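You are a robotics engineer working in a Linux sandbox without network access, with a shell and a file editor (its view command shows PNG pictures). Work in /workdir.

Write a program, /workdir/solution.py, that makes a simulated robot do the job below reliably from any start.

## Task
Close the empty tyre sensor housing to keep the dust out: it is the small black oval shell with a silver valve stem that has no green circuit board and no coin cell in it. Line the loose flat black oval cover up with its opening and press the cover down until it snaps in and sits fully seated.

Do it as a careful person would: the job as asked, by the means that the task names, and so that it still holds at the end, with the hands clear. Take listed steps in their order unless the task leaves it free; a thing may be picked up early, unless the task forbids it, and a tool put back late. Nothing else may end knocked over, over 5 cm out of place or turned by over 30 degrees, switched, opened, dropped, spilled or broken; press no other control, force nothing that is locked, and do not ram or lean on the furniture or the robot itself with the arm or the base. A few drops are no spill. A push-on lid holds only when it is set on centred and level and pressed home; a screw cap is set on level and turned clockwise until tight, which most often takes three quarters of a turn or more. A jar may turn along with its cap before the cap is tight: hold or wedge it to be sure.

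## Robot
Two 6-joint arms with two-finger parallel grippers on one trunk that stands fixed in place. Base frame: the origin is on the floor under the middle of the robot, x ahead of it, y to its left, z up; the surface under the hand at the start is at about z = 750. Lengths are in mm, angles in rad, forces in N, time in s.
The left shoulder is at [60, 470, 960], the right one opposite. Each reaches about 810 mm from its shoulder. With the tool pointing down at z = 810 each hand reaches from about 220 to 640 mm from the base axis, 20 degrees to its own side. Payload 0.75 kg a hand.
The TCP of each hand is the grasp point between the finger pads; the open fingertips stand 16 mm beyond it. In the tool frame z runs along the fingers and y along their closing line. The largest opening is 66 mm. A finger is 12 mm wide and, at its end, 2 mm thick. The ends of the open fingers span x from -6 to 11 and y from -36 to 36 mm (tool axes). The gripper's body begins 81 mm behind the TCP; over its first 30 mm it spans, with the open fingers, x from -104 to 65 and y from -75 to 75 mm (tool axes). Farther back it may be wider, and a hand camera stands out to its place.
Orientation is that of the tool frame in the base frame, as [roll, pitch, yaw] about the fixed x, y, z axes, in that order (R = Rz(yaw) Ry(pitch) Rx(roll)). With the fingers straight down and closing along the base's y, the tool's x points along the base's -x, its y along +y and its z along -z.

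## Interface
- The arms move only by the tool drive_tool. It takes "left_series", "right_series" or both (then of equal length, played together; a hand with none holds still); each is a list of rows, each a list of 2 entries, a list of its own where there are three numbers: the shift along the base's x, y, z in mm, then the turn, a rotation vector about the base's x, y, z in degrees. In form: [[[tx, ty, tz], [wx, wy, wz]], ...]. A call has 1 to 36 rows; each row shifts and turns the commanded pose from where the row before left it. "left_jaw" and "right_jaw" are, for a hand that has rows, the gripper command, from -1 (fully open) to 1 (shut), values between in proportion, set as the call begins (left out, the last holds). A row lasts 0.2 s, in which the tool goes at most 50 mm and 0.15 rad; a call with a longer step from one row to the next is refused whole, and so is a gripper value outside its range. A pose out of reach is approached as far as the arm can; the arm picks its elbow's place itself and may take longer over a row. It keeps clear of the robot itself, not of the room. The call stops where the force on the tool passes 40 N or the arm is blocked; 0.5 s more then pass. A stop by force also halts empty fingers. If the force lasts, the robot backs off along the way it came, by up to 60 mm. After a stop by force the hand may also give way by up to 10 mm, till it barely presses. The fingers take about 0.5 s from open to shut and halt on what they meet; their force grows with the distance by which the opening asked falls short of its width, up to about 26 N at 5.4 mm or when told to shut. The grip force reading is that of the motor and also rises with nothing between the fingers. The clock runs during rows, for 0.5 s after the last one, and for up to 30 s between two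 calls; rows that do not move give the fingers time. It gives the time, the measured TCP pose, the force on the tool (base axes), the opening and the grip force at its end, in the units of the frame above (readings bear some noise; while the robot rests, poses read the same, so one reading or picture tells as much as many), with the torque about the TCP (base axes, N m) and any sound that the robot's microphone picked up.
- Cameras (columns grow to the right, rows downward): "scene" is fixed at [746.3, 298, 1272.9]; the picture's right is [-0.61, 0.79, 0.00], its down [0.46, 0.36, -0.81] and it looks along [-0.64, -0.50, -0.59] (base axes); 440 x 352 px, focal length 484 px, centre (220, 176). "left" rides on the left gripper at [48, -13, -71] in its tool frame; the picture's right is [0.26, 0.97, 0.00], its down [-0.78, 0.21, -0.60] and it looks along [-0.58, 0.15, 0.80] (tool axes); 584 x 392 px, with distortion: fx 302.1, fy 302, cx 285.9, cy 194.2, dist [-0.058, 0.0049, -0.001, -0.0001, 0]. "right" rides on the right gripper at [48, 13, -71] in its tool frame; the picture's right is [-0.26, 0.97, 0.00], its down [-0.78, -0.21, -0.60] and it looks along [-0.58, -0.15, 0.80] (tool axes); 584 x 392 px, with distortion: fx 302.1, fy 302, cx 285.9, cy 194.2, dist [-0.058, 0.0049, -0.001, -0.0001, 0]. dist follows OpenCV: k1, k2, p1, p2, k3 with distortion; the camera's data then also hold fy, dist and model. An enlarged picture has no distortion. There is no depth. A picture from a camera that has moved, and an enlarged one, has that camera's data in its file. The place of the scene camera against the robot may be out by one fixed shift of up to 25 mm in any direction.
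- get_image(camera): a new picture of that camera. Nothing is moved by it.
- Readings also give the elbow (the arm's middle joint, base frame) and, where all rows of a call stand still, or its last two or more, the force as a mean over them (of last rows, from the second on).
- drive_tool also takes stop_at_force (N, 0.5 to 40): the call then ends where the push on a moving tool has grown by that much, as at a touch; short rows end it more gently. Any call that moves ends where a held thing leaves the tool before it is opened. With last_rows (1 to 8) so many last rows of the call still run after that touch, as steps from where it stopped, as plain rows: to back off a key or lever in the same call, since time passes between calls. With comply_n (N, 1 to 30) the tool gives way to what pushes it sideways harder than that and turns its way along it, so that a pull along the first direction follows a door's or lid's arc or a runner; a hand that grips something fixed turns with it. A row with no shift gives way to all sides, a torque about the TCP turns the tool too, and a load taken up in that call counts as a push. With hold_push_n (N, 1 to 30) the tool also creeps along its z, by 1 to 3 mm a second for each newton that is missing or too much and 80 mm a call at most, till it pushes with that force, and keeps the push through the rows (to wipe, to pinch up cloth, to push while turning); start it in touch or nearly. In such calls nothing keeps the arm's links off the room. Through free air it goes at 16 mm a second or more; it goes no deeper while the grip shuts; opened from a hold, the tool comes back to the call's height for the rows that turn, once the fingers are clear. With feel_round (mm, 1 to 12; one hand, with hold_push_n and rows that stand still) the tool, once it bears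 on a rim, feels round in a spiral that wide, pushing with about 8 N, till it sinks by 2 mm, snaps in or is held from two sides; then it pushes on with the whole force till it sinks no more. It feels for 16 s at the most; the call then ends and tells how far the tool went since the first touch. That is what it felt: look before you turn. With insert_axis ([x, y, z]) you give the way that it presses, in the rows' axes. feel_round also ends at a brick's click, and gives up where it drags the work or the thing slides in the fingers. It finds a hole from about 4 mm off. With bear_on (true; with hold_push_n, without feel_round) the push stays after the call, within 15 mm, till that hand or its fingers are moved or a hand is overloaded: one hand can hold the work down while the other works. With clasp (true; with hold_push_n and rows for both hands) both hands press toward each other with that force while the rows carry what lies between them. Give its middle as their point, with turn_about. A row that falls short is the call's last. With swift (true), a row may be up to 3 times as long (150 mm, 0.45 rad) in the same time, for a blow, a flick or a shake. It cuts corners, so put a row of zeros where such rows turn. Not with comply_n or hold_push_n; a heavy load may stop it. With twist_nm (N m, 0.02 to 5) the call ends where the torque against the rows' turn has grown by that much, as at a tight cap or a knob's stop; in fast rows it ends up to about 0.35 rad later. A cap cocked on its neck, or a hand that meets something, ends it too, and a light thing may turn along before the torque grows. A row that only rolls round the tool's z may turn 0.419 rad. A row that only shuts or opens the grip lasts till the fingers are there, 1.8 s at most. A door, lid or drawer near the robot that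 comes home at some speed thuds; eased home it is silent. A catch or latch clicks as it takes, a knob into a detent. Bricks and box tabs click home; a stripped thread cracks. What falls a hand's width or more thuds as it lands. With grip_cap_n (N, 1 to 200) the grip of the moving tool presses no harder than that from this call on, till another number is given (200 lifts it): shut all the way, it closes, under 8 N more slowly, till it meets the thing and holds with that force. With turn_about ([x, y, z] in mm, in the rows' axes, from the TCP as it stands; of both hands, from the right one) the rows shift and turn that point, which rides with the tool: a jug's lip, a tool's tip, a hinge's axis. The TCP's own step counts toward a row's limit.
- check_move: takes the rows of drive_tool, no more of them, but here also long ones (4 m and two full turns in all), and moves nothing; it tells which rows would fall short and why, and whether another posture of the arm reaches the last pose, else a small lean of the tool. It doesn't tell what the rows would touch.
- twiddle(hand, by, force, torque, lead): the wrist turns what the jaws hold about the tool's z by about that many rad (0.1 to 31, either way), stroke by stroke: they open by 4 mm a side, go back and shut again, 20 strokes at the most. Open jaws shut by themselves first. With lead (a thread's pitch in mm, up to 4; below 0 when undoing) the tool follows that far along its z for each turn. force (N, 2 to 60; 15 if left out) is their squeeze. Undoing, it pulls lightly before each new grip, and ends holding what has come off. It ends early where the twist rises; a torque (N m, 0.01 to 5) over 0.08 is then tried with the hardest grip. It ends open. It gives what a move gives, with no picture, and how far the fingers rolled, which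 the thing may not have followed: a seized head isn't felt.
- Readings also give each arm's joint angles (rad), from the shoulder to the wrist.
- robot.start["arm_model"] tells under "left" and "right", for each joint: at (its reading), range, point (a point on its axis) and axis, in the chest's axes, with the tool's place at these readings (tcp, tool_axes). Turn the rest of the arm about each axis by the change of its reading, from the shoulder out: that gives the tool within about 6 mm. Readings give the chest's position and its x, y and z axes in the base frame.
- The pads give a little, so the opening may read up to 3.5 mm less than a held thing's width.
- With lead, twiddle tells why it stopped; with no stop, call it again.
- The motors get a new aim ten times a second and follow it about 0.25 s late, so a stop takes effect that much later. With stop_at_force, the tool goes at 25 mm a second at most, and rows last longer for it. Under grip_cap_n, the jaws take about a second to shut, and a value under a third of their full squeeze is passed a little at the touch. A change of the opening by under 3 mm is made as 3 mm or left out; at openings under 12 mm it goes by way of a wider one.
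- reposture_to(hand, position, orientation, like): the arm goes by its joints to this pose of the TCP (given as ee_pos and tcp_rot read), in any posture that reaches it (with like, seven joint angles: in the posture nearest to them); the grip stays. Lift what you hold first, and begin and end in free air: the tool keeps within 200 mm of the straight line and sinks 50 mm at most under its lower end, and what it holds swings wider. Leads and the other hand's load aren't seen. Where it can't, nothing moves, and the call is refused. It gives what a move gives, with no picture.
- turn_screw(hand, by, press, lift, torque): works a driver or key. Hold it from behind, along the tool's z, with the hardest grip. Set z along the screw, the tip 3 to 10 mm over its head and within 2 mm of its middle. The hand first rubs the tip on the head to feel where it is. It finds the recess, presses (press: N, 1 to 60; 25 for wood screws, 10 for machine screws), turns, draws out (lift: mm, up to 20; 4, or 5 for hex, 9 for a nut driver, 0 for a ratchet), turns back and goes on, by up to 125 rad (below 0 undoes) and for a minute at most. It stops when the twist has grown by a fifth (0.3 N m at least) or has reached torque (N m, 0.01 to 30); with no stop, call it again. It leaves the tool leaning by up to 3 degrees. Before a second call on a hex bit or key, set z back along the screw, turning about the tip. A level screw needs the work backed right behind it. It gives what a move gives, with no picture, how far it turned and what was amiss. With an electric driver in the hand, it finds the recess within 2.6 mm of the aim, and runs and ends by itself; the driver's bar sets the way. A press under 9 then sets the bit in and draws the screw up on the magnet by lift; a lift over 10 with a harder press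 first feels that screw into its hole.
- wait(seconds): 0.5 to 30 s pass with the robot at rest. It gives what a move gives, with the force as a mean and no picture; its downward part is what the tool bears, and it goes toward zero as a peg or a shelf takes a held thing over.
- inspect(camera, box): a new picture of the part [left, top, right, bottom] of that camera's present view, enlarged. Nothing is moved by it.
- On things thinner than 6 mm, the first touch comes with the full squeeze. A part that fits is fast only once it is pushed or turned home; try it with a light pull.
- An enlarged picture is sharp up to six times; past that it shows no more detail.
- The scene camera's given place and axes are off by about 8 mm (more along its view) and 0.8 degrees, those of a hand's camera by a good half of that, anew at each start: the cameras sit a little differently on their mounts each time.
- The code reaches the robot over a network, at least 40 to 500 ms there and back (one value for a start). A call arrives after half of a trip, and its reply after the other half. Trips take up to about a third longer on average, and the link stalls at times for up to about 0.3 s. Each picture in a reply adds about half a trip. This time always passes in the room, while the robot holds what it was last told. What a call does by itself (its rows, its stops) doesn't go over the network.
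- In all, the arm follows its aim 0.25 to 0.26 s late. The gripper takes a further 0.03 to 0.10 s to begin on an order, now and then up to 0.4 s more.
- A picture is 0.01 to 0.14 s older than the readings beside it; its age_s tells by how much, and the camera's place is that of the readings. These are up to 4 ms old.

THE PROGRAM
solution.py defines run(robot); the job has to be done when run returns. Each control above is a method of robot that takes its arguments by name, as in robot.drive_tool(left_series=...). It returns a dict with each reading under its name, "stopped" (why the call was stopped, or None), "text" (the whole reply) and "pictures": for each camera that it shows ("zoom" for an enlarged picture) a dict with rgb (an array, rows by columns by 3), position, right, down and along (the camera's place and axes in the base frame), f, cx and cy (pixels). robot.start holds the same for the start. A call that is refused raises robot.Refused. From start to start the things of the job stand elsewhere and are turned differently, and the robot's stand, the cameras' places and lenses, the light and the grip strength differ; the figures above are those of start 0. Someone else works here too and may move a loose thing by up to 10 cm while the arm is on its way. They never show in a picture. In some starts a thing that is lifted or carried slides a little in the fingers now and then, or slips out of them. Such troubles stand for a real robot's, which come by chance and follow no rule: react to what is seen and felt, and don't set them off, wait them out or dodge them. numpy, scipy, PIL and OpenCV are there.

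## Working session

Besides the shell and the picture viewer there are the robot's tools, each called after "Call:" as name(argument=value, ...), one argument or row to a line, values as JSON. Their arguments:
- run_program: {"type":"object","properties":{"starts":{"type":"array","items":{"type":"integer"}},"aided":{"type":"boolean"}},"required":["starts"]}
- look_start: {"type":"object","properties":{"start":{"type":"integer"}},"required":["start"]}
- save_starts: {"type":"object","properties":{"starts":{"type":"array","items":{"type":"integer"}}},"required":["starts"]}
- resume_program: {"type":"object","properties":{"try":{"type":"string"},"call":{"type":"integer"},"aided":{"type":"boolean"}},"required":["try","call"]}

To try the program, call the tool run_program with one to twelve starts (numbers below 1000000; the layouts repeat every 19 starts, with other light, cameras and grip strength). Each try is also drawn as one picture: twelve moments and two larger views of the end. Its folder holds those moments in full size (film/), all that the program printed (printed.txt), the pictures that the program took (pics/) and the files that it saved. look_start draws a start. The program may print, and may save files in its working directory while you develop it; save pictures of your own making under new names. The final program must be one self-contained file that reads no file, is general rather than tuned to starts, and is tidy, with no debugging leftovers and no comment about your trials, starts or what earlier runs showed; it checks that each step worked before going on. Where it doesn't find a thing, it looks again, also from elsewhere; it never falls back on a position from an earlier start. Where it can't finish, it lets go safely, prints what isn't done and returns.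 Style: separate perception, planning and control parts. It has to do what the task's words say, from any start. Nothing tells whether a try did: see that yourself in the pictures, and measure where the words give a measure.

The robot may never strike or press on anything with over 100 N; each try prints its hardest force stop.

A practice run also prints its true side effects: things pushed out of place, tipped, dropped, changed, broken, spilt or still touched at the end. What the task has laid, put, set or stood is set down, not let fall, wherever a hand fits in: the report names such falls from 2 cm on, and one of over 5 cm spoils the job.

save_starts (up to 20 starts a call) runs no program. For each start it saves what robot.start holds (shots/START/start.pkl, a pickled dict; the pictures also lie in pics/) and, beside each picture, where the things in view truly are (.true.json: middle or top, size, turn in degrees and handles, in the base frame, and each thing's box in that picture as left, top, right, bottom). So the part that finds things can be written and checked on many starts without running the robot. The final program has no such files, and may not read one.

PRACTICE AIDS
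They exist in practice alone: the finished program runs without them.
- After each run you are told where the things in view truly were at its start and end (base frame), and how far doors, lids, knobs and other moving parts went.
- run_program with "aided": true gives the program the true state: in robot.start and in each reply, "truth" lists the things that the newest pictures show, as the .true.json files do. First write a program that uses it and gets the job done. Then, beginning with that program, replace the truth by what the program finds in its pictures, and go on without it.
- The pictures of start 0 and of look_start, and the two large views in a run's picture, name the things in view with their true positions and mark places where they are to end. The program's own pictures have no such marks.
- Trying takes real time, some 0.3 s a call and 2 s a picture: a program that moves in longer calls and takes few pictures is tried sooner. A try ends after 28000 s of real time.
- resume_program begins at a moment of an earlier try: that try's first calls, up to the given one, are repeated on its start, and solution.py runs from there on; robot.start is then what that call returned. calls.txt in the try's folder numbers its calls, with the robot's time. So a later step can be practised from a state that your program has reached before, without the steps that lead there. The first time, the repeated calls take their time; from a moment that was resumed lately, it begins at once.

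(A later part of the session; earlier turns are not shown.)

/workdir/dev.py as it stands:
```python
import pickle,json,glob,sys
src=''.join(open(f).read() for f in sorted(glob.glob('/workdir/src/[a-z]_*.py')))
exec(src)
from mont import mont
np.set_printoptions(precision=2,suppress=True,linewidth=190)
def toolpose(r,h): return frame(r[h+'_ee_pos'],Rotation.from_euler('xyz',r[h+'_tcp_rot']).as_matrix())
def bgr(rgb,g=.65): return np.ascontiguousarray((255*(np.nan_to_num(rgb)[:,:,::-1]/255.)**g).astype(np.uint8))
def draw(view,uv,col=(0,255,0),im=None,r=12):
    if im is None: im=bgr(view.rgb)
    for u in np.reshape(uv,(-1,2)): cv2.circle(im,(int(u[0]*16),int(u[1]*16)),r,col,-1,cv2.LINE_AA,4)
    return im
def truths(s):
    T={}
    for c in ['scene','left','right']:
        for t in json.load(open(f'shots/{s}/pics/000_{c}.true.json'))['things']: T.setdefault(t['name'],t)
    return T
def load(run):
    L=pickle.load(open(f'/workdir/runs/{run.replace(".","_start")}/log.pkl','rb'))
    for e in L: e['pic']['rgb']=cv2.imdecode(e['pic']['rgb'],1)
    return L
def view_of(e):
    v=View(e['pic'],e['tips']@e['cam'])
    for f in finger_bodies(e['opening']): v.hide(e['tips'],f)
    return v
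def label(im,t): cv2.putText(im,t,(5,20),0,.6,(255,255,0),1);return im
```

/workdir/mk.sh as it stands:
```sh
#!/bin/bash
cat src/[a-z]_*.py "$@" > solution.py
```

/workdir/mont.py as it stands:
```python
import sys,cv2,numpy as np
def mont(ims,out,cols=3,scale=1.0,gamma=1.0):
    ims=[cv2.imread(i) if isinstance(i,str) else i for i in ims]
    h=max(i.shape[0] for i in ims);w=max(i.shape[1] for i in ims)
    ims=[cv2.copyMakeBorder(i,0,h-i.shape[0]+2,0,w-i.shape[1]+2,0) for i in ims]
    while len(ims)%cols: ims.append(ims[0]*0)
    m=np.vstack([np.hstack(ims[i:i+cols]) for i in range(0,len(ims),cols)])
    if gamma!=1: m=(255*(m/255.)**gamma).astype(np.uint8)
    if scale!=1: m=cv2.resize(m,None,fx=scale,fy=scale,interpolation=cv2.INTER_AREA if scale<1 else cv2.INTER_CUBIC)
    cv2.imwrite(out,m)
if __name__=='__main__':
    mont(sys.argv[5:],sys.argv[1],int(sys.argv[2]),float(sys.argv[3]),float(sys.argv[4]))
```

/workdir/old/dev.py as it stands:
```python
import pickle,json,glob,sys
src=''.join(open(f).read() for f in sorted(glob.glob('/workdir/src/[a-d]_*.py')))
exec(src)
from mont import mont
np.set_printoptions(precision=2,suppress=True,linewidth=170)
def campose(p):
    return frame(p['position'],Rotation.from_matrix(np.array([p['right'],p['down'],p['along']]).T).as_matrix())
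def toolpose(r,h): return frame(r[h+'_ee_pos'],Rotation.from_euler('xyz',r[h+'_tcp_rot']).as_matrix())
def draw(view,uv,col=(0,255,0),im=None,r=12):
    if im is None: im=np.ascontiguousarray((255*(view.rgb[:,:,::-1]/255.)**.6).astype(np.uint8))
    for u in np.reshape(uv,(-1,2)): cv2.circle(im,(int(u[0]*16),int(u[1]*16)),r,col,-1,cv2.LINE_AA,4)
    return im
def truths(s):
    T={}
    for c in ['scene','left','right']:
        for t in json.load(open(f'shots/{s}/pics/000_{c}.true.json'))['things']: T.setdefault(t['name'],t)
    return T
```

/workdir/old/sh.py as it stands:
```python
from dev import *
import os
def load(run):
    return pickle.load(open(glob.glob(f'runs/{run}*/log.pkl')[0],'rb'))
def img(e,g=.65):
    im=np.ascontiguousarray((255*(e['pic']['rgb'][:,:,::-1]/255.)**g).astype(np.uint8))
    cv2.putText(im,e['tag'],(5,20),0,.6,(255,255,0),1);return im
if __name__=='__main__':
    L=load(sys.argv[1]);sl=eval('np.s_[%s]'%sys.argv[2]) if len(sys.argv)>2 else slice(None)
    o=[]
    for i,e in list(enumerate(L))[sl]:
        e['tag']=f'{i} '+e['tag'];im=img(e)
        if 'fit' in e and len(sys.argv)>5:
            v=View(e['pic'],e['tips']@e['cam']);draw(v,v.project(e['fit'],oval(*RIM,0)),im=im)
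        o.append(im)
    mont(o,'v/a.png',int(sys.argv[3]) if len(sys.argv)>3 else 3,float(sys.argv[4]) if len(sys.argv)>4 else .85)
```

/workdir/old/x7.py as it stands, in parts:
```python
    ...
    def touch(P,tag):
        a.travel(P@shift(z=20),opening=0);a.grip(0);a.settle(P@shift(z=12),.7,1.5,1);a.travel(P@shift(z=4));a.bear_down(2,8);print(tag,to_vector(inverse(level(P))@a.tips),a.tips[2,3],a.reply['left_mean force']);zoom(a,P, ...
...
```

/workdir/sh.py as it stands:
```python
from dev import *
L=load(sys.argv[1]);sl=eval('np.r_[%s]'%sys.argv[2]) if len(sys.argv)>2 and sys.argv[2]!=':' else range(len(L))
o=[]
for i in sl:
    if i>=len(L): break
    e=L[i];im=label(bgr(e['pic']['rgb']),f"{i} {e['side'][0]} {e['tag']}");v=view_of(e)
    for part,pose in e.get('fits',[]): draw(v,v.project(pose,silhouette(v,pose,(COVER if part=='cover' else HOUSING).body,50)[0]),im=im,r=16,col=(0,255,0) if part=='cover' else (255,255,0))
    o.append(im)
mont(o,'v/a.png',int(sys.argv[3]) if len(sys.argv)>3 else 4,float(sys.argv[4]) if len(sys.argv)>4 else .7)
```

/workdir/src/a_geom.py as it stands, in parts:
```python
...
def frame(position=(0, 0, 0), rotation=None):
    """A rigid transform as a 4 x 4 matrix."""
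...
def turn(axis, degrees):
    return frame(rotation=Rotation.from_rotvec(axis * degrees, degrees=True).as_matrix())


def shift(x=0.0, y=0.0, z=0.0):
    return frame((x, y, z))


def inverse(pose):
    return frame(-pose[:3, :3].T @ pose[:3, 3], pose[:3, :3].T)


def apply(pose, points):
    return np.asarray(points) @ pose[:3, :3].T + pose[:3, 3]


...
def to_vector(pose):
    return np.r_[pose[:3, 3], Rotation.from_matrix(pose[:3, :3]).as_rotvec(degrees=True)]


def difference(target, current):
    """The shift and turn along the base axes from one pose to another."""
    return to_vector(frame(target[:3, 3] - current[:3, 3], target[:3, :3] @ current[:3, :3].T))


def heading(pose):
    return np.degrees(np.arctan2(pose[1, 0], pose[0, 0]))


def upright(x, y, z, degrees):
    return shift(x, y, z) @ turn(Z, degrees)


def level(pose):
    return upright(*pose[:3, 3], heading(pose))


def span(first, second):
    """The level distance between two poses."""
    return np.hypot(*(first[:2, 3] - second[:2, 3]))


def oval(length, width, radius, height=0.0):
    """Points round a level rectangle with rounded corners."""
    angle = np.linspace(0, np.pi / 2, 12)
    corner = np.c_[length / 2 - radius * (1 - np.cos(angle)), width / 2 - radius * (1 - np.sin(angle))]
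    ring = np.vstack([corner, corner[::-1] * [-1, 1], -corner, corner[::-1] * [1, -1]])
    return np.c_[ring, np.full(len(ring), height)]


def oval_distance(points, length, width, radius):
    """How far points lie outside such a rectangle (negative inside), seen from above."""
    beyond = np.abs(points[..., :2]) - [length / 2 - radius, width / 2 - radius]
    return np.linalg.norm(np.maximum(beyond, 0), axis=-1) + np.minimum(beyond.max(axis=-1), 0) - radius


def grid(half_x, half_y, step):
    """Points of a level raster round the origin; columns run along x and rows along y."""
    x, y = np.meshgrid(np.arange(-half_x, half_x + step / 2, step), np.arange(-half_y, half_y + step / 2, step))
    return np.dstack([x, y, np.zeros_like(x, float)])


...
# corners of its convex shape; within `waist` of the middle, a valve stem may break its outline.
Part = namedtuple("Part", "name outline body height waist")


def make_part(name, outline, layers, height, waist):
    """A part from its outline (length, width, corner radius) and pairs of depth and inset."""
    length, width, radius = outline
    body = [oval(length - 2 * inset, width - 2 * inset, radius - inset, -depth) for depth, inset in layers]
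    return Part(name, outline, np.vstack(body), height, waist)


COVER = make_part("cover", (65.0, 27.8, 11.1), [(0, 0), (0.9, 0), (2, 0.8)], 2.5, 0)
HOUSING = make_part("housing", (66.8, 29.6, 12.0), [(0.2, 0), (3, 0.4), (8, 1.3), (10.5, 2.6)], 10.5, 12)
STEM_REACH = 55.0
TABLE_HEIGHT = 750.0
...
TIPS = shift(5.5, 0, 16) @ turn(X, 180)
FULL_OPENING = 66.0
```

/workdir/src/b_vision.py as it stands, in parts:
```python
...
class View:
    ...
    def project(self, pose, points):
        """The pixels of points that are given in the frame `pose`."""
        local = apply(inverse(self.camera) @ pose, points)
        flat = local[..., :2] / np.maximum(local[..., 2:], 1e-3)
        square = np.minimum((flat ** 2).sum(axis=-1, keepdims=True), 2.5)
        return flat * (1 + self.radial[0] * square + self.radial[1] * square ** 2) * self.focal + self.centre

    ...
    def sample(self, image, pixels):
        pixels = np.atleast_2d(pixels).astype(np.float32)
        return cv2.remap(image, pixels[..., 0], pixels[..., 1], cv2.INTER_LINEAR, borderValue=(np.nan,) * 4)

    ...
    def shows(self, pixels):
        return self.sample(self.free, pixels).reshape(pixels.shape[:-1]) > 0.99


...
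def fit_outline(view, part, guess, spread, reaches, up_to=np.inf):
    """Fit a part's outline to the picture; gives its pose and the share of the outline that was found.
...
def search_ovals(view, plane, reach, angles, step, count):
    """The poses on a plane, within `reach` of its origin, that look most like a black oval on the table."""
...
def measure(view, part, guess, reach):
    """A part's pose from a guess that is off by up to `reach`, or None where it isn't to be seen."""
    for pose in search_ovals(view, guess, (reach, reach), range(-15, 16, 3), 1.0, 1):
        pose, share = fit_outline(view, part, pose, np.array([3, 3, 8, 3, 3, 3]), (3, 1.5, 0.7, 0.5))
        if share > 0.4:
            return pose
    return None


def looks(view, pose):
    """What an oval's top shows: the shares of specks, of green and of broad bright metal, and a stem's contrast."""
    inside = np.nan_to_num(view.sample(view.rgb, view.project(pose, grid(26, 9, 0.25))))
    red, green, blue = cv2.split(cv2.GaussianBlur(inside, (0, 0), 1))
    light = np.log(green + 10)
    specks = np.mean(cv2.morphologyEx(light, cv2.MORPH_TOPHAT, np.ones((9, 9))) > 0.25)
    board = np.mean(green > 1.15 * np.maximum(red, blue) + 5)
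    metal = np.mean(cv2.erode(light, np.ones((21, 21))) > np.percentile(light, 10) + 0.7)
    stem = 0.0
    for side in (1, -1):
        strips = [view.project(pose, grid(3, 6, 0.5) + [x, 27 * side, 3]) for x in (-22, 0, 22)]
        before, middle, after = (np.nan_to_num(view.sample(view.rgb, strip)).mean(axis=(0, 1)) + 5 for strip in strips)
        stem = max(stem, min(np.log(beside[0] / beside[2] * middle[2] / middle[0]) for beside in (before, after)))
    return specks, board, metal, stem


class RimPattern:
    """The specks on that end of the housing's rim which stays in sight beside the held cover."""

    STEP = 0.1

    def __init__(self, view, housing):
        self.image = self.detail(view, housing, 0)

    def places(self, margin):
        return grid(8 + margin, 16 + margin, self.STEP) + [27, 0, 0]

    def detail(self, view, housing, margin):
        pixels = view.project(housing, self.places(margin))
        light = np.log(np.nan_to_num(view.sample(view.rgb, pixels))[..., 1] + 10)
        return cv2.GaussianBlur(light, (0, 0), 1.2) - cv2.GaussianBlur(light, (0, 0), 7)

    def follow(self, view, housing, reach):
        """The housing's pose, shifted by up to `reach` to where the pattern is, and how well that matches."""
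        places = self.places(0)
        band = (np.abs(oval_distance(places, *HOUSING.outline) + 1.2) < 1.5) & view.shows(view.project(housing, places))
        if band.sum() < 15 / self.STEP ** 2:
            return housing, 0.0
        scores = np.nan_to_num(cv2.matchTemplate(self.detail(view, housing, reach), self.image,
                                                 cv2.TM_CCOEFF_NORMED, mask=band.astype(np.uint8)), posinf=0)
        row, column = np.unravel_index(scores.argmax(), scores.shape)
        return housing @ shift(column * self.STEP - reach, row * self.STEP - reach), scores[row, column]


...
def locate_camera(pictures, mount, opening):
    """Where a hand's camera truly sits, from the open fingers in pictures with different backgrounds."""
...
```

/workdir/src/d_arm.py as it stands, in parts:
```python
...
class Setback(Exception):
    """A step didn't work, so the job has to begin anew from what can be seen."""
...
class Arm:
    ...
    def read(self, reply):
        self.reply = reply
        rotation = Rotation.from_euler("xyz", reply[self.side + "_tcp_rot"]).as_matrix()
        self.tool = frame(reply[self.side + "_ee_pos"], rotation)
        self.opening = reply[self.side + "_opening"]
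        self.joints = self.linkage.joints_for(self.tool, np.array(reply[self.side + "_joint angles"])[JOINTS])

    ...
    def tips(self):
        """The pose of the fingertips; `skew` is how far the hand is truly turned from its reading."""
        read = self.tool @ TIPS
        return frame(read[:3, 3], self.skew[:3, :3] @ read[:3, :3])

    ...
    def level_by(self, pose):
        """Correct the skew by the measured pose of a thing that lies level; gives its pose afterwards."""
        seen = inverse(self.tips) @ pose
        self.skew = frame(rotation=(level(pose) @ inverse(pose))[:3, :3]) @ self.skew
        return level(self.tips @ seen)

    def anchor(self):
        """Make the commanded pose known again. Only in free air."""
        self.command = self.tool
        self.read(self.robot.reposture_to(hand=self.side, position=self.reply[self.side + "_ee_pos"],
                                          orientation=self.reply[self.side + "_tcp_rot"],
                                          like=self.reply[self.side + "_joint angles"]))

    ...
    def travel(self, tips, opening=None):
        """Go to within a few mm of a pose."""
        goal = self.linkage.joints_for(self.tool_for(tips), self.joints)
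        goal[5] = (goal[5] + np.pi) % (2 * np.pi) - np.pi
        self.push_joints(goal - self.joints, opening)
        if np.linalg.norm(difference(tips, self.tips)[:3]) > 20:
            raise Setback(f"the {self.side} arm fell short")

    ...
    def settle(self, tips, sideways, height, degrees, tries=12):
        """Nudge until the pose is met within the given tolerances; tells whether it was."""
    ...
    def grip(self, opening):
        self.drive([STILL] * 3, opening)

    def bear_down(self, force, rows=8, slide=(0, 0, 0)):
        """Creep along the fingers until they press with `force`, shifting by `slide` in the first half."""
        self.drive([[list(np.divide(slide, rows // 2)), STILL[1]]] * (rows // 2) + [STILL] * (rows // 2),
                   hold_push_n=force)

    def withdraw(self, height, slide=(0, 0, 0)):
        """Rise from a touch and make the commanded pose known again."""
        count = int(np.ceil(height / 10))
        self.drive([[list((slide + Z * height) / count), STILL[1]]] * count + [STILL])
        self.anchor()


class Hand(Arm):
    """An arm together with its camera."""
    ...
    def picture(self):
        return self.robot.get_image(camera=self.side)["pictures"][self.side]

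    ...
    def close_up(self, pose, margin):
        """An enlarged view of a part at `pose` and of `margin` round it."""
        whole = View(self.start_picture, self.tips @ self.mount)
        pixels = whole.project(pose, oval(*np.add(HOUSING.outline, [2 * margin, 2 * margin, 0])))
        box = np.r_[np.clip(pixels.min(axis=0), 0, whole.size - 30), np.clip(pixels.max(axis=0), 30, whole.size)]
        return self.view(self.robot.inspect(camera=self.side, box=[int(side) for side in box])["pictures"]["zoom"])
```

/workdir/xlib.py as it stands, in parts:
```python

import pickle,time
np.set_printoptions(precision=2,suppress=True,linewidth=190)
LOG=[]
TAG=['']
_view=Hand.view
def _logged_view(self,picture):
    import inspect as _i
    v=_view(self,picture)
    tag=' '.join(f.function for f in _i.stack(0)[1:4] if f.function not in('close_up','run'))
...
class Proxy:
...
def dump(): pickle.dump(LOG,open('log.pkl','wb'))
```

```bash
cd /workdir && python3 - <<'E'
s=open('src/b_vision.py').read()
a=s.index('def looks(');b=s.index('class RimPattern')
s=s[:a]+'''def classify(view, pose):
    """What the black oval at a pose is: "cover", "housing" (an empty one), "covered" or "filled"."""
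    places = grid(26, 9, 0.25)
    inside = np.nan_to_num(view.sample(view.rgb, view.project(pose, places)))
    red, green, blue = cv2.split(cv2.GaussianBlur(inside, (0, 0), 1))
    if np.mean(green > 1.15 * np.maximum(red, blue) + 5) > 0.02:
        return "filled"
    # An empty housing shows its specked floor; a cover is plain but for a mark in its middle.
    specks = cv2.morphologyEx(np.log(green + 10), cv2.MORPH_TOPHAT, np.ones((9, 9))) > 0.22
    if np.mean(specks[np.abs(places[..., 0]) > 4]) > 0.01:
        return "housing"
    for side in (1, -1):
        strips = [view.sample(view.rgb, view.project(pose, grid(3, 6, 0.5) + [x, 27 * side, 3])) for x in (-22, 0, 22)]
        before, middle, after = (np.log((strip[..., 0].mean() + 5) / (strip[..., 2].mean() + 5)) for strip in strips)
        if before > middle + 0.3 and after > middle + 0.3:
            return "covered"
    return "cover"


def recognise(view, guess):
    """The kind and pose of the black oval near a guess, or None where no whole one is to be seen."""
    for part in (COVER, HOUSING):
        pose = measure(view, part, guess @ shift(z=TABLE_HEIGHT + part.height - guess[2, 3]), 8)
        if pose is not None and view.shows(view.project(pose, part.body)).mean() > 0.8:
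            kind = classify(view, pose)
            if (kind == "cover") == (part is COVER):
                return kind, level(pose)
    return None


'''+s[b:]
s=s.replace("        if share > 0.4:\n","        if share > part.least_share:\n")
open('src/b_vision.py','w').write(s)
s=open('src/a_geom.py').read()
s=s.replace('"name outline body height waist"','"name outline body height waist least_share"').replace("layers, height, waist):","layers, height, waist, least_share):").replace("height, waist)\n","height, waist, least_share)\n").replace("2.5, 0)","2.5, 0, 0.5)").replace("10.5, 12)","10.5, 12, 0.3)")
open('src/a_geom.py','w').write(s)
E
cat > src/c_plan.py <<'E'


# ---------------------------------------------------------------- planning

REACH = 586.0           # of the TCP from the shoulder's axis, with the fingers straight down
HOUSING_REACH = 580.0   # of the housing's middle, for the same
WRIST_LENGTH = 216.0    # from the wrist to the fingertips
GRIP_PLACE = 20.5       # the cover is held this far from its middle, which keeps the fingers off the stem
CARRY_HEIGHT = 40.0
TRANSIT_HEIGHT = 110.0


def toward(pose, shoulder):
    """The level direction from a pose to a shoulder."""
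    return (shoulder[:3, 3] - pose[:3, 3]) * [1, 1, 0] / span(pose, shoulder)


def facing(pose, shoulder):
    """A part's pose, turned end for end if need be so that its x points to the shoulder's side."""
    return pose if pose[:3, 0] @ toward(pose, shoulder) >= 0 else pose @ turn(Z, 180)


def overreach(tips, shoulder):
    return span(tips @ inverse(TIPS), shoulder) - REACH


def within_reach(tips, shoulder):
    return shift(*toward(tips, shoulder) * max(overreach(tips, shoulder), 0)) @ tips


def cover_overreach(cover, shoulder):
    return overreach(facing(cover, shoulder) @ shift(GRIP_PLACE), shoulder)


def closing_effort(housing, cover, shoulder):
    """How ill an arm is placed to close the housing: the way to draw it, and a toll for a handover."""
    return max(span(housing, shoulder) - HOUSING_REACH, 0) + 15 * (cover_overreach(cover, shoulder) > 0)


def leaning_stance(pose, shoulder):
    """A pose at a part in which the hand leans toward the shoulder as far as it must to reach."""
    lean = np.degrees(np.arcsin(np.clip((span(pose, shoulder) - HOUSING_REACH + 15) / WRIST_LENGTH, 0, 0.55)))
    inward = toward(pose, shoulder)
    return upright(*pose[:3, 3], np.degrees(np.arctan2(inward[1], inward[0]))) @ turn(Y, lean)


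def free_spot(housing, shoulders, near):
    """A place for the cover in front of the robot that these arms reach and that is clear of the housing."""
    stems = np.linspace([0, -STEM_REACH, 0], [0, STEM_REACH, 0], 12)
    taken = apply(housing, np.vstack([oval(*HOUSING.outline), stems]))

    def cost(spot):
        clearance = oval_distance(apply(inverse(spot), taken), COVER.outline[0], 55, 10).min()
        beyond = max(cover_overreach(spot, shoulder) for shoulder in shoulders)
        return 3 * max(beyond + 15, 0) + 2 * max(30 - clearance, 0) + 0.02 * span(spot, near)

    return min((upright(x, y, TABLE_HEIGHT + COVER.height, 90) for x in (345, 365, 385) for y in range(-200, 201, 10)),
               key=cost)


def carry_path(start, goal):
    """A level way that keeps to the robot's side of the table, and turns only in its last leg."""
    corner = start.copy()
    corner[:3, 3] = min(start[0, 3], goal[0, 3]), goal[1, 3], goal[2, 3]
    return [corner, goal]
E
cat > src/e_job.py <<'E'


# ---------------------------------------------------------------- the job

class Job:
    """The steps of the job; one hand works at a time while the other is parked."""

    LOOKOUTS = [(250, 110), (360, 120), (300, 20), (400, 220), (220, 220)]
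    HOVER = 4.5

    def __init__(self, robot):
        self.hands = [Hand(robot, "left"), Hand(robot, "right")]
        self.hand = None
        self.housing = None
        self.held = None

    # ---- looking

    def prepare(self):
        for hand in self.hands:
            hand.anchor()
            self.park(hand)
            hand.mount = locate_camera([hand.start_picture, hand.picture()], hand.mount, hand.opening)

    def rise(self, hand):
        height = TABLE_HEIGHT + TRANSIT_HEIGHT - hand.tips[2, 3]
        if height > 15:
            hand.travel(within_reach(shift(z=height) @ hand.tips, hand.shoulder))

    def park(self, hand):
        self.rise(hand)
        hand.skew = frame()
        hand.travel(upright(250, np.copysign(380, hand.shoulder[1, 3]), 950, 180), FULL_OPENING)

    def use(self, hand):
        if self.hand not in (None, hand):
            self.park(self.hand)
        self.hand = hand

    def nearest_hand(self, pose):
        return min(self.hands, key=lambda hand: span(pose, hand.shoulder))

    def survey(self):
        """The poses of the empty housing and the loose cover, from as many lookouts as it takes."""
        found = {}
        for x, y in self.LOOKOUTS:
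            for hand in self.hands:
                self.use(hand)
                self.rise(hand)
                hand.skew = frame()
                hand.travel(upright(x, np.copysign(y, hand.shoulder[1, 3]), 980, 180), FULL_OPENING)
                table = shift(440, 0, TABLE_HEIGHT + 6)
                for guess in search_ovals(hand.view(hand.picture()), table, (220, 340), range(0, 180, 12), 2.0, 4):
                    if all(span(guess, pose) > 40 for pose in found.values()):
                        kind, pose = recognise(hand.close_up(guess, 32), guess) or (None, None)
                        if kind in ("cover", "housing"):
                            found.setdefault(kind, pose)
                    if len(found) == 2:
                        return found["housing"], found["cover"]
        raise Setback("the housing and the cover were not both found")

    def sight(self, part, pose, reach):
        """Measure a part from where the hand is, and level the hand by it."""
        view = self.hand.close_up(pose, reach + 7)
        pose = measure(view, part, pose, reach)
        if pose is None:
            raise Setback(f"the {part.name} is not where it was")
        return self.hand.level_by(pose)

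    def overlook(self, part, pose):
        """Go over a part and measure it from there."""
        hand = self.hand
        self.rise(hand)
        hand.skew = frame()
        pose = facing(pose, hand.shoulder)
        above = pose @ shift(45, 0, TRANSIT_HEIGHT - part.height)
        hand.travel(within_reach(above, hand.shoulder), FULL_OPENING)
        return self.sight(part, pose, 45)

    def approach(self, part, pose, opening):
        """Come down to just over the place where a part is held, measuring it on the way."""
        pose = self.overlook(part, pose)
        if overreach(pose @ shift(GRIP_PLACE), self.hand.shoulder) > 12:
            raise Setback(f"the {part.name} is out of reach")
        for height, reach in ((45, 15), (20, 8)):
            self.hand.travel(pose @ shift(GRIP_PLACE, 0, height), opening)
            pose = self.sight(part, pose, reach)
        return pose

    # ---- handling

    def pick_up(self, cover):
        hand = self.hand
        cover = self.approach(COVER, cover, 46)
        for _ in range(3):
            hand.settle(cover @ shift(GRIP_PLACE, 0, 5), 0.7, 1.5, 0.7)
            cover = self.sight(COVER, cover, 4)
            if span(hand.tips, cover @ shift(GRIP_PLACE)) < 1.5:
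                break
        hand.bear_down(3)
        lying = inverse(hand.tips) @ self.sight(COVER, cover, 4)
        hand.grip(0)
        if abs(hand.opening - COVER.outline[1] + 1) > 2:
            raise Setback("the fingers missed the cover")
        self.held = shift(lying[0, 3], 0, lying[2, 3])
        hand.withdraw(CARRY_HEIGHT + 5)
        self.measure_hold()

    def measure_hold(self):
        hand = self.hand
        guess = hand.tips @ self.held
        pose, share = fit_outline(hand.close_up(guess, 10), COVER, guess, np.array([2, 1, 0.5, 1, 1, 2]), (3, 1.5, 0.7, 0.5))
        if share < COVER.least_share:
            raise Setback("the cover sits badly in the fingers")
        self.held = inverse(hand.tips) @ pose

    def carry(self, goal):
        """Take the held cover to just above a pose."""
        hand = self.hand
        above = goal @ inverse(self.held)
        above[2, 3] = TABLE_HEIGHT + CARRY_HEIGHT
        for pose in carry_path(hand.tips, above):
            hand.travel(pose)

    def put_down(self, shoulders):
        """Lay the held cover on a free spot that these arms reach."""
        hand = self.hand
        spot = facing(free_spot(self.housing, shoulders, hand.tips), hand.shoulder)
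        self.lay(spot)
        return spot

    def lay(self, spot):
        hand = self.hand
        self.carry(spot)
        hand.travel(spot @ shift(z=10) @ inverse(self.held))
        hand.bear_down(3, 12)
        self.held = None
        hand.grip(40)
        hand.withdraw(CARRY_HEIGHT)
E
cat > x2.py <<'E'
def run(robot):
  robot=Proxy(robot)
  try:
    j=Job(robot);j.prepare();H,C=j.survey();print(to_vector(H),to_vector(C))
    j.use(j.hands[0]);h=j.hand
    H=j.approach(HOUSING,H,66);print(to_vector(H),to_vector(h.skew));skew=h.skew
    v=h.close_up(H,25);side=[np.nanmean(v.sample(v.table,v.project(H,grid(3,6,.5)+[0,27*s,3]))) for s in(1,-1)];s=1 if side[0]>side[1] else -1
    j.housing=H;j.pick_up(C);print(to_vector(j.held),h.opening);h.skew=skew
    C=H@shift(0,44*s,-8);j.lay(C)
    for h in j.hands:
        if span(H,h.shoulder)>575: continue
        j.use(h)
        for a in (0,180,90,-90):
            P=H@turn(Z,a)
            if P[:3,0]@toward(P,h.shoulder)<-.8: continue
            j.rise(h);h.skew=frame()
            H1,C1=H,C
            for x,y,z in ((45,0,100),(20,0,45),(20,0,22),(20,0,8),(20,10,22),(5,-10,22))[:6 if a in(0,180) else 2]:
                P=H1@turn(Z,a)
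                if z<20 and overreach(P@shift(x),h.shoulder)>5: continue
                h.travel(within_reach(P@shift(x,y,z),h.shoulder),66 if z>10 else 44)
                r=20 if z>50 else 8
                vh=h.close_up(H1,r+6);vc=h.close_up(C1,r+6)
                a1=measure(vh,HOUSING,H1,r);a2=measure(vc,COVER,C1,r)
                vh.entry['pair']=(a1,a2)
                if a1 is not None: H1=level(a1)
                if a2 is not None: C1=level(a2)
                if a1 is not None and a2 is not None: print(h.side,a,x,y,z,to_vector(inverse(a2)@a1),to_vector(inverse(level(a2))@a2)[3:5])
    j.park(j.hand)
  finally: dump()
E
./mk.sh xlib.py x2.py
```

```text
(no output)
```

Call:
run_program(
  starts=[5,29],
  aided=true,
)

```text
start 5: the program crashed; ended at 49 s after 41 calls; force stops 0; side effects: none; picture: runs/022_start5/film.png
truly, at the start (base frame, mm): empty sensor housing middle [326.0, 21.0, 763.0], turned 22.0 degrees; valve nut middle [324.0, 34.0, 764.0], turned to 0.0 degrees (shut 0.0, open 720.0); sensor cover middle [450.0, 100.0, 751.0], turned -90.0 degrees; nail brush middle [540.0, 430.0, 767.0], turned -115.0 degrees; spares box lid middle [670.0, 176.0, 898.0], turned to -0.0 degrees (shut 0.0, open 150.0); spares box middle [672.0, 184.0, 825.0], turned -21.0 degrees; old coin cell middle [650.0, -156.0, 753.0], turned -77.0 degrees; sensor board middle [656.0, -181.0, 753.0], turned -77.0 degrees; zip bag flap middle [676.0, -56.0, 752.0], turned to -0.0 degrees (shut 0.0, open 120.0); zip bag middle [687.0, -70.0, 753.0], turned -90.0 degrees; sponge middle [615.0, 570.0, 766.0]; new coin cell middle [699.0, -85.0, 753.0], turned 28.0 degrees
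truly, at the end (base frame, mm): empty sensor housing middle [326.0, 21.0, 763.0], turned 22.0 degrees; sensor cover middle [450.0, 100.0, 751.0], turned -90.0 degrees; valve nut middle [324.0, 34.0, 764.0], turned to 0.0 degrees (shut 0.0, open 720.0); spares box middle [672.0, 184.0, 825.0], turned -21.0 degrees; spares box lid middle [670.0, 176.0, 898.0], turned to -0.0 degrees (shut 0.0, open 150.0); zip bag flap middle [676.0, -56.0, 752.0], turned to -0.0 degrees (shut 0.0, open 120.0); old coin cell middle [746.0, -13.0, 755.0], turned -83.0 degrees; nail brush middle [540.0, 430.0, 767.0], turned -115.0 degrees; sensor board middle [749.0, -38.0, 755.0], turned -83.0 degrees; open tyre sensor middle [766.0, -24.0, 763.0], turned -83.0 degrees; valve nut middle [780.0, -28.0, 765.0], turned to 0.0 degrees (shut 0.0, open 720.0); sensor board middle [788.0, -48.0, 753.0], turned -175.0 degrees; solder coil middle [788.0, -89.0, 753.0], turned -90.0 degrees; old coin cell middle [813.0, -46.0, 753.0], turned -175.0 degrees; zip bag middle [725.0, -171.0, 753.0], turned -90.0 degrees; flat-nose pliers middle [860.0, 38.0, 755.0], turned -90.0 degrees
truly, parts that move: valve nut turns from 0 (shut) to 720 (open) degrees: 0 at the start, 0 to 0 on the way, 0 at the end; spares box lid turns from 0 (shut) to 150 (open) degrees: -0 at the start, -0 to -0 on the way, -0 at the end; zip bag flap turns from 0 (shut) to 120 (open) degrees: -0 at the start, -0 to -0 on the way, -0 at the end; lamp switch slides from 0 (shut) to 12 (open) mm: 12 at the start, 12 to 12 on the way, 12 at the end; tester button slides from 0 (shut) to 2 (open) mm: -0 at the start, -0 to -0 on the way, -0 at the end; zip bag flap turns from 0 (shut) to 120 (open) degrees: -0 at the start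, -0 to -0 on the way, -0 at the end; zip bag flap turns from 0 (shut) to 120 (open) degrees: -0 at the start, -0 to -0 on the way, -0 at the end; valve nut turns from 0 (shut) to 720 (open) degrees: 0 at the start, 0 to 0 on the way, 0 at the end
[316.01  10.56 763.66   0.     0.    17.19] [452.79  97.17 751.18   0.     0.    88.07]
[ 331.25    2.76  760.33   -0.     -0.   -159.75] [0.   0.   0.   0.87 1.95 0.  ]
Traceback (most recent call last):
  File "solution.py", line 805, in run
    j.housing=H;j.pick_up(C);print(to_vector(j.held),h.opening);h.skew=skew
                ~~~~~~~~~^^^
  File "solution.py", line 736, in pick_up
    raise Setback("the fingers missed the cover")
<run_path>.Setback: the fingers missed the cover

start 29: the program crashed; ended at 32 s after 31 calls; force stops 0; side effects: none; picture: runs/022_start29/film.png
truly, at the start (base frame, mm): empty sensor housing middle [334.0, 29.0, 763.0], turned -104.0 degrees; valve nut middle [345.0, 23.0, 764.0], turned to 0.0 degrees (shut 0.0, open 720.0); nail brush middle [490.0, 430.0, 767.0], turned -115.0 degrees; spares box lid middle [620.0, 176.0, 898.0], turned to -0.0 degrees (shut 0.0, open 150.0); sensor cover middle [400.0, 100.0, 751.0], turned -90.0 degrees; spares box middle [622.0, 184.0, 825.0], turned -21.0 degrees; lamp switch middle [283.0, 586.0, 786.0], slid to 12.0 (shut 0.0, open 12.0); old coin cell middle [600.0, -156.0, 753.0], turned -77.0 degrees; sensor board middle [606.0, -181.0, 753.0], turned -77.0 degrees; zip bag flap middle [626.0, -56.0, 752.0], turned to -0.0 degrees (shut 0.0, open 120.0); zip bag middle [637.0, -70.0, 753.0], turned -90.0 degrees; new coin cell middle [649.0, -85.0, 753.0], turned 28.0 degrees; sponge middle [565.0, 570.0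, 766.0]; zip bag flap middle [666.0, -157.0, 752.0], turned to -0.0 degrees (shut 0.0, open 120.0); new coin cell middle [684.0, -137.0, 755.0], turned -66.0 degrees; zip bag middle [675.0, -171.0, 753.0], turned -90.0 degrees
truly, at the end (base frame, mm): empty sensor housing middle [334.0, 29.0, 763.0], turned -104.0 degrees; sensor cover middle [400.0, 100.0, 751.0], turned -90.0 degrees; valve nut middle [345.0, 23.0, 764.0], turned to 0.0 degrees (shut 0.0, open 720.0); spares box middle [622.0, 184.0, 825.0], turned -21.0 degrees; spares box lid middle [620.0, 176.0, 898.0], turned to -0.0 degrees (shut 0.0, open 150.0); zip bag flap middle [626.0, -56.0, 752.0], turned to -0.0 degrees (shut 0.0, open 120.0); old coin cell middle [696.0, -13.0, 755.0], turned -83.0 degrees; nail brush middle [490.0, 430.0, 767.0], turned -115.0 degrees; sensor board middle [699.0, -38.0, 755.0], turned -83.0 degrees; open tyre sensor middle [716.0, -24.0, 763.0], turned -83.0 degrees; valve nut middle [730.0, -28.0, 765.0], turned to 0.0 degrees (shut 0.0, open 720.0); sensor board middle [606.0, -181.0, 753.0], turned -77.0 degrees; sensor board middle [738.0, -48.0, 753.0], turned -175.0 degrees; bare sensor board middle [522.0, -547.0, 753.0], turned -95.0 degrees; solder coil middle [738.0, -89.0, 753.0], turned -90.0 degrees; old coin cell middle [763.0, -46.0, 753.0], turned -175.0 degrees
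truly, parts that move: valve nut turns from 0 (shut) to 720 (open) degrees: 0 at the start, 0 to 0 on the way, 0 at the end; spares box lid turns from 0 (shut) to 150 (open) degrees: -0 at the start, -0 to -0 on the way, -0 at the end; lamp switch slides from 0 (shut) to 12 (open) mm: 12 at the start, 12 to 12 on the way, 12 at the end; zip bag flap turns from 0 (shut) to 120 (open) degrees: -0 at the start, -0 to -0 on the way, -0 at the end; zip bag flap turns from 0 (shut) to 120 (open) degrees: -0 at the start, -0 to -0 on the way, -0 at the end; tester button slides from 0 (shut) to 2 (open) mm: -0 at the start, -0 to -0 on the way, -0 at the end; valve nut turns from 0 (shut) to 720 (open) degrees: 0 at the start, 0 to 0 on the way, 0 at the end; zip bag flap turns from 0 (shut) to 120 (open) degrees: -0 at the start, -0 to -0 on the way, -0 at the end
[309.26  21.1  760.39   0.     0.    81.79] [384.53  96.69 745.62   0.     0.    96.16]
[312.75  28.77 762.01   0.     0.    84.35] [ 0.    0.    0.    0.9  -1.93  0.01]
Traceback (most recent call last):
  File "solution.py", line 805, in run
    j.housing=H;j.pick_up(C);print(to_vector(j.held),h.opening);h.skew=skew
                ~~~~~~~~~^^^
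  File "solution.py", line 736, in pick_up
    raise Setback("the fingers missed the cover")
<run_path>.Setback: the fingers missed the cover
```

```bash
cd /workdir && cat > xlib.py <<'E'

import pickle,time,inspect as _i,functools
np.set_printoptions(precision=2,suppress=True,linewidth=190)
LOG=[]
DBG=open('dbg.txt','w')
def note(*a): print(*a,file=DBG,flush=True)
def where(n=3): return '<'.join(f.function for f in _i.stack(0)[2:9] if f.function not in('close_up','run','w','sight','f','<module>','_run_code','_run_module_code','run_path'))[:40]
_view=Hand.view
def _logged_view(self,picture):
    v=_view(self,picture)
    ok,jpg=cv2.imencode('.png',picture['rgb'])
    LOG.append(dict(tag=where(),pic=dict(picture,rgb=jpg),tips=self.tips,tool=self.tool,cam=self.mount,opening=self.opening,side=self.side,truth=getattr(self.robot,'truth',None),fits=[],call=getattr(self.robot,'calls',0)))
    v.entry=LOG[-1];v.index=len(LOG)-1
    return v
Hand.view=_logged_view
_fit=fit_outline
def fit_outline(view,part,guess,*a,**k):
    pose,share=_fit(view,part,guess,*a,**k)
    if hasattr(view,'entry'):
        e=view.entry;e['fits'].append((part.name,pose))
        note(f"[{view.index}] c{e['call']} {e['side'][0]} {e['tag'][:22]} {part.name[:4]} {share:.2f} rel",to_vector(inverse(e['tips'])@pose),'abs',pose[:3,3],round(heading(pose),1),to_vector(inverse(level(pose))@pose)[3:5])
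    return pose,share
_follow=RimPattern.follow
def follow(self,view,housing,reach):
    h,q=_follow(self,view,housing,reach);note(f'[{view.index}] follow {q:.2f}',to_vector(inverse(housing)@h)[:2]);return h,q
RimPattern.follow=follow
def spy(cls,name,after):
    f=getattr(cls,name)
    def w(self,*a,**k):
        t0=self.tips if hasattr(self,'tips') else None
        r=f(self,*a,**k);note('   ',name,*after(self,t0,r,a,k));return r
    setattr(cls,name,w)
spy(Arm,'bear_down',lambda s,t,r,a,k:(a[0],'moved',difference(s.tips,t),'z',round(s.tips[2,3],2),s.reply.get(s.side+'_mean force')))
spy(Arm,'grip',lambda s,t,r,a,k:(a[0],'->',s.opening,difference(s.tips,t)[:3]))
spy(Arm,'settle',lambda s,t,r,a,k:(r,difference(a[0],s.tips)))
class Proxy:
    def __init__(s,r): s.r=r;s.start=r.start;s.Refused=r.Refused;s.truth=None;s.calls=0;s.last={}
    def __getattr__(s,n):
        def f(**k):
            a=getattr(s.r,n)(**k);s.calls+=1
            if a.get('truth'):
                s.truth=[t for t in a['truth'] if t['name'] in('sensor cover','empty sensor housing')]
                for t in s.truth:
                    d=(t['centre'],t['yaw'],t.get('tilt'),t['foot_top_z'])
                    if s.last.get(t['name'])!=d: s.last[t['name']]=d;note('      truth',t['name'][-7:],*d)
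            ex=[l for l in a['text'].split('\n') if l.startswith(('heard','stopped'))]
            if ex or a['stopped']: note('   call',s.calls,n,ex,a['stopped'])
            return a
        return f
def dump(): pickle.dump(LOG,open('log.pkl','wb'))
E
python3 - <<'E'
from dev import *
for r in ('022.5','022.29'):
    L=load(r);o=[]
    for i,e in enumerate(L): print(i,e['tag'],e['opening'],to_vector(e['tips']))
E
python3 sh.py 022.29 : 4 .6
```

```text
0 survey <module> 66.0 [ 249.35  111.55  978.82   -0.27    0.95 -179.79]
1 survey 66.0 [ 249.35  111.55  978.82   -0.27    0.95 -179.79]
2 survey 66.0 [ 249.35  111.55  978.82   -0.27    0.95 -179.79]
3 survey 66.0 [ 249.35  111.55  978.82   -0.27    0.95 -179.79]
4 survey <module> 66.0 [ 251.85 -110.21  977.12   -0.27   -0.04 -179.97]
5 survey 66.0 [ 251.85 -110.21  977.12   -0.27   -0.04 -179.97]
6 survey 66.0 [ 251.85 -110.21  977.12   -0.27   -0.04 -179.97]
7 sight overlook 66.0 [ 271.56   -1.64  854.41   -0.3     0.92 -163.  ]
8 sight approach 66.0 [ 311.72   -7.26  800.67   -0.1     0.28 -159.68]
9 sight approach 66.0 [ 313.04   -5.08  780.81   -0.21    0.38 -159.69]
10 <module> 66.0 [ 313.04   -5.08  780.81   -1.07    1.08 -159.68]
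11 sight overlook 66.0 [453.8  142.7  856.3   -0.03  -0.03  88.01]
12 sight approach 45.9 [450.1  120.74 799.73  -0.41  -0.06  87.72]
13 sight approach 45.9 [451.46 120.   774.01  -0.55  -0.23  88.12]
14 sight pick_up 45.9 [450.85 121.96 755.53   0.33   0.09  88.01]
15 sight pick_up 45.9 [454.81 117.83 754.72  -1.94  -0.53  88.  ]
0 survey <module> 65.9 [248.65 107.29 978.18  -0.27  -0.5  179.98]
1 survey 65.9 [248.65 107.29 978.18  -0.27  -0.5  179.98]
2 survey 65.9 [248.65 107.29 978.18  -0.27  -0.5  179.98]
3 sight overlook 65.9 [312.4   69.08 856.44   0.79   0.1   82.11]
4 sight approach 65.9 [314.8   48.16 806.63  -0.07  -0.25  83.6 ]
5 sight approach 65.9 [313.29  49.72 780.78   0.13   0.21  83.97]
6 <module> 65.9 [313.29  49.72 780.78  -1.81   0.3   83.95]
7 sight overlook 65.9 [378.98 143.47 855.9    0.07   0.08  96.2 ]
8 sight approach 45.9 [397.32 118.88 796.66  -0.24  -0.05  97.4 ]
9 sight approach 45.9 [397.73 118.14 773.62  -0.22   0.34  98.05]
10 sight pick_up 45.9 [397.42 117.27 757.16   0.07   0.08  98.24]
11 sight pick_up 45.9 [401.27 113.76 755.85  -1.4    0.34  98.2 ]
```

View /workdir/v/a.png

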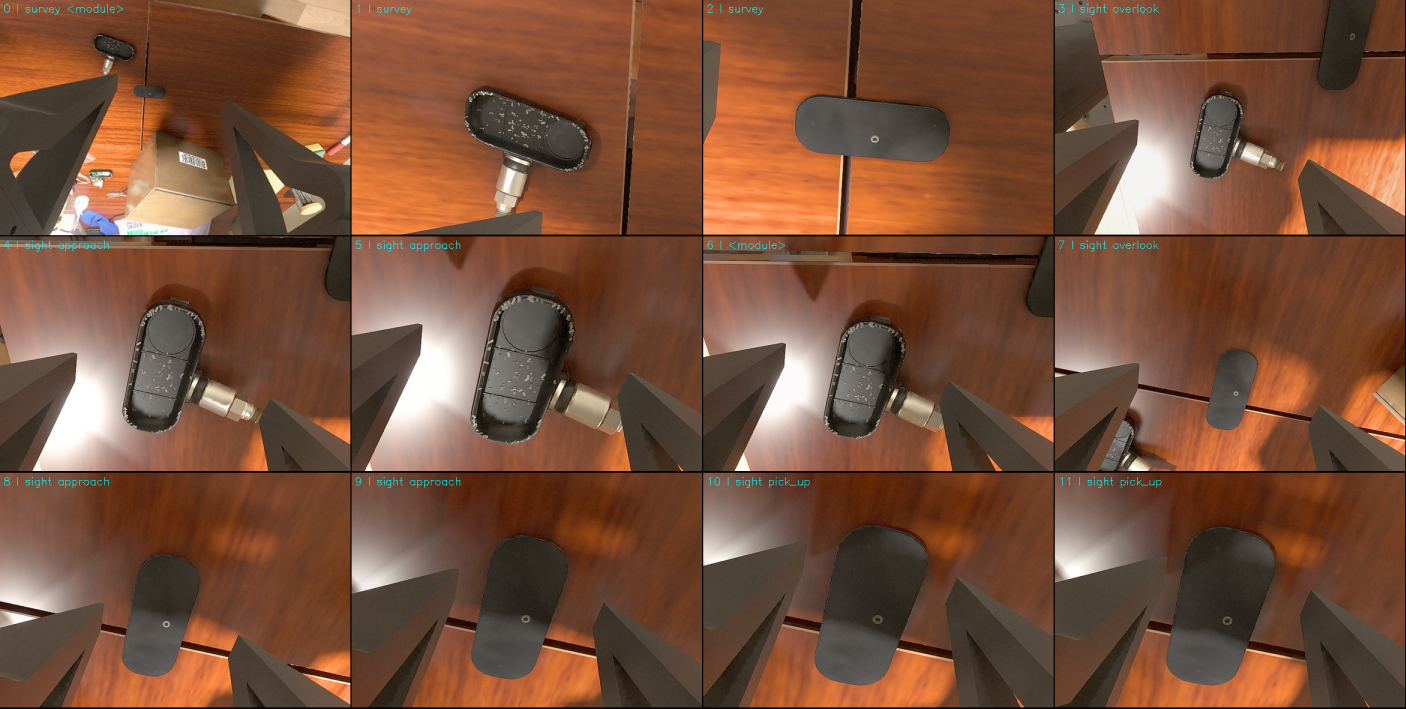

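```bash
cd /workdir && python3 - <<'E'
s=open('src/d_arm.py').read()
s=s.replace('''    def withdraw(self''','''    def touch(self, force):
        """Sink onto what lies 5 to 15 mm below. A short move down sets the joints' friction that way first."""
        self.travel(shift(z=-3) @ self.tips)
        self.bear_down(force, 10)

    def withdraw(self''')
open('src/d_arm.py','w').write(s)
s=open('src/e_job.py').read()
s=s.replace("cover @ shift(GRIP_PLACE, 0, 5), 0.7","cover @ shift(GRIP_PLACE, 0, 7), 0.7").replace("        hand.bear_down(3)\n","        hand.touch(3)\n").replace("        hand.bear_down(3, 12)\n","        hand.touch(3)\n").replace("shift(z=10) @ inverse(self.held))","shift(z=14) @ inverse(self.held))")
open('src/e_job.py','w').write(s)
s=open('x2.py').read()
s=s.replace("print(","note(").replace("  finally","  except Exception as e: print(repr(e))\n  finally")
open('x2.py','w').write(s)
E
./mk.sh xlib.py x2.py
```

```text
(no output)
```

Call:
run_program(
  starts=[5,29],
  aided=true,
)

```text
start 5: the program ran to its end; ended at 25 s after 20 calls; force stops 0; side effects: none; picture: runs/023_start5/film.png
truly, at the start (base frame, mm): empty sensor housing middle [326.0, 21.0, 763.0], turned 22.0 degrees; valve nut middle [324.0, 34.0, 764.0], turned to 0.0 degrees (shut 0.0, open 720.0); sensor cover middle [450.0, 100.0, 751.0], turned -90.0 degrees; nail brush middle [540.0, 430.0, 767.0], turned -115.0 degrees; spares box lid middle [670.0, 176.0, 898.0], turned to -0.0 degrees (shut 0.0, open 150.0); spares box middle [672.0, 184.0, 825.0], turned -21.0 degrees; old coin cell middle [650.0, -156.0, 753.0], turned -77.0 degrees; sensor board middle [656.0, -181.0, 753.0], turned -77.0 degrees; zip bag flap middle [676.0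, -56.0, 752.0], turned to -0.0 degrees (shut 0.0, open 120.0); zip bag middle [687.0, -70.0, 753.0], turned -90.0 degrees; sponge middle [615.0, 570.0, 766.0]; new coin cell middle [699.0, -85.0, 753.0], turned 28.0 degrees
truly, at the end (base frame, mm): empty sensor housing middle [394.0, -3.0, 763.0], turned 48.0 degrees; valve nut middle [387.0, 8.0, 764.0], turned to 0.0 degrees (shut 0.0, open 720.0); sensor cover middle [450.0, 100.0, 751.0], turned -90.0 degrees; zip bag flap middle [676.0, -56.0, 752.0], turned to -0.0 degrees (shut 0.0, open 120.0); spares box middle [672.0, 184.0, 825.0], turned -21.0 degrees; spares box lid middle [670.0, 176.0, 898.0], turned to -0.0 degrees (shut 0.0, open 150.0); bare sensor board middle [572.0, -547.0, 753.0], turned -95.0 degrees; old coin cell middle [746.0, -13.0, 755.0], turned -83.0 degrees; sensor board middle [749.0, -38.0, 755.0], turned -83.0 degrees; tester button middle [600.0, -593.0, 774.0], slid to -0.0 (shut 0.0, open 2.0); open tyre sensor middle [766.0, -24.0, 763.0], turned -83.0 degrees; zip bag middle [725.0, -171.0, 753.0], turned -90.0 degrees
truly, parts that move: valve nut turns from 0 (shut) to 720 (open) degrees: 0 at the start, 0 to 0 on the way, 0 at the end; spares box lid turns from 0 (shut) to 150 (open) degrees: -0 at the start, -0 to -0 on the way, -0 at the end; zip bag flap turns from 0 (shut) to 120 (open) degrees: -0 at the start, -0 to -0 on the way, -0 at the end; lamp switch slides from 0 (shut) to 12 (open) mm: 12 at the start, 12 to 12 on the way, 12 at the end; tester button slides from 0 (shut) to 2 (open) mm: -0 at the start, -0 to -0 on the way, -0 at the end; zip bag flap turns from 0 (shut) to 120 (open) degrees: -0 at the start, -0 to -0 on the way, -0 at the end; zip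 bag flap turns from 0 (shut) to 120 (open) degrees: -0 at the start, -0 to -0 on the way, -0 at the end
Setback('the housing is not where it was')

start 29: the program ran to its end; ended at 42 s after 39 calls; force stops 0; side effects: cover is still touched; picture: runs/023_start29/film.png
truly, at the start (base frame, mm): empty sensor housing middle [334.0, 29.0, 763.0], turned -104.0 degrees; valve nut middle [345.0, 23.0, 764.0], turned to 0.0 degrees (shut 0.0, open 720.0); nail brush middle [490.0, 430.0, 767.0], turned -115.0 degrees; spares box lid middle [620.0, 176.0, 898.0], turned to -0.0 degrees (shut 0.0, open 150.0); sensor cover middle [400.0, 100.0, 751.0], turned -90.0 degrees; spares box middle [622.0, 184.0, 825.0], turned -21.0 degrees; lamp switch middle [283.0, 586.0, 786.0], slid to 12.0 (shut 0.0, open 12.0); old coin cell middle [600.0, -156.0, 753.0], turned -77.0 degrees; sensor board middle [606.0, -181.0, 753.0], turned -77.0 degrees; zip bag flap middle [626.0, -56.0, 752.0], turned to -0.0 degrees (shut 0.0, open 120.0); zip bag middle [637.0, -70.0, 753.0], turned -90.0 degrees; new coin cell middle [649.0, -85.0, 753.0], turned 28.0 degrees; sponge middle [565.0, 570.0, 766.0]; zip bag flap middle [666.0, -157.0, 752.0], turned to -0.0 degrees (shut 0.0, open 120.0); new coin cell middle [684.0, -137.0, 755.0], turned -66.0 degrees; zip bag middle [675.0, -171.0, 753.0], turned -90.0 degrees
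truly, at the end (base frame, mm): empty sensor housing middle [334.0, 29.0, 763.0], turned -104.0 degrees; sensor cover middle [270.0, 37.0, 751.0], turned -104.0 degrees; valve nut middle [345.0, 23.0, 764.0], turned to 0.0 degrees (shut 0.0, open 720.0); zip bag flap middle [626.0, -56.0, 752.0], turned to -0.0 degrees (shut 0.0, open 120.0); spares box middle [622.0, 184.0, 825.0], turned -21.0 degrees; bare sensor board middle [522.0, -547.0, 753.0], turned -95.0 degrees; spares box lid middle [620.0, 176.0, 898.0], turned to -0.0 degrees (shut 0.0, open 150.0); sensor board middle [606.0, -181.0, 753.0], turned -77.0 degrees; old coin cell middle [696.0, -13.0, 755.0], turned -83.0 degrees; sensor board middle [699.0, -38.0, 755.0], turned -83.0 degrees; nail brush middle [490.0, 430.0, 767.0], turned -115.0 degrees; open tyre sensor middle [716.0, -24.0, 763.0], turned -83.0 degrees
truly, parts that move: valve nut turns from 0 (shut) to 720 (open) degrees: 0 at the start, 0 to 0 on the way, 0 at the end; spares box lid turns from 0 (shut) to 150 (open) degrees: -0 at the start, -0 to -0 on the way, -0 at the end; lamp switch slides from 0 (shut) to 12 (open) mm: 12 at the start, 12 to 12 on the way, 12 at the end; zip bag flap turns from 0 (shut) to 120 (open) degrees: -0 at the start, -0 to -0 on the way, -0 at the end; zip bag flap turns from 0 (shut) to 120 (open) degrees: -0 at the start, -0 to -0 on the way, -0 at the end; tester button slides from 0 (shut) to 2 (open) mm: -0 at the start, -0 to -0 on the way, -0 at the end; valve nut turns from 0 (shut) to 720 (open) degrees: 0 at the start, 0 to 0 on the way, 0 at the end; zip bag flap turns from 0 (shut) to 120 (open) degrees: -0 at the start, -0 to -0 on the way, -0 at the end
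Setback('the left arm stopped: stopped in row 7 (left hand): the held thing left the tool; the commanded pose is now the measured one')
```

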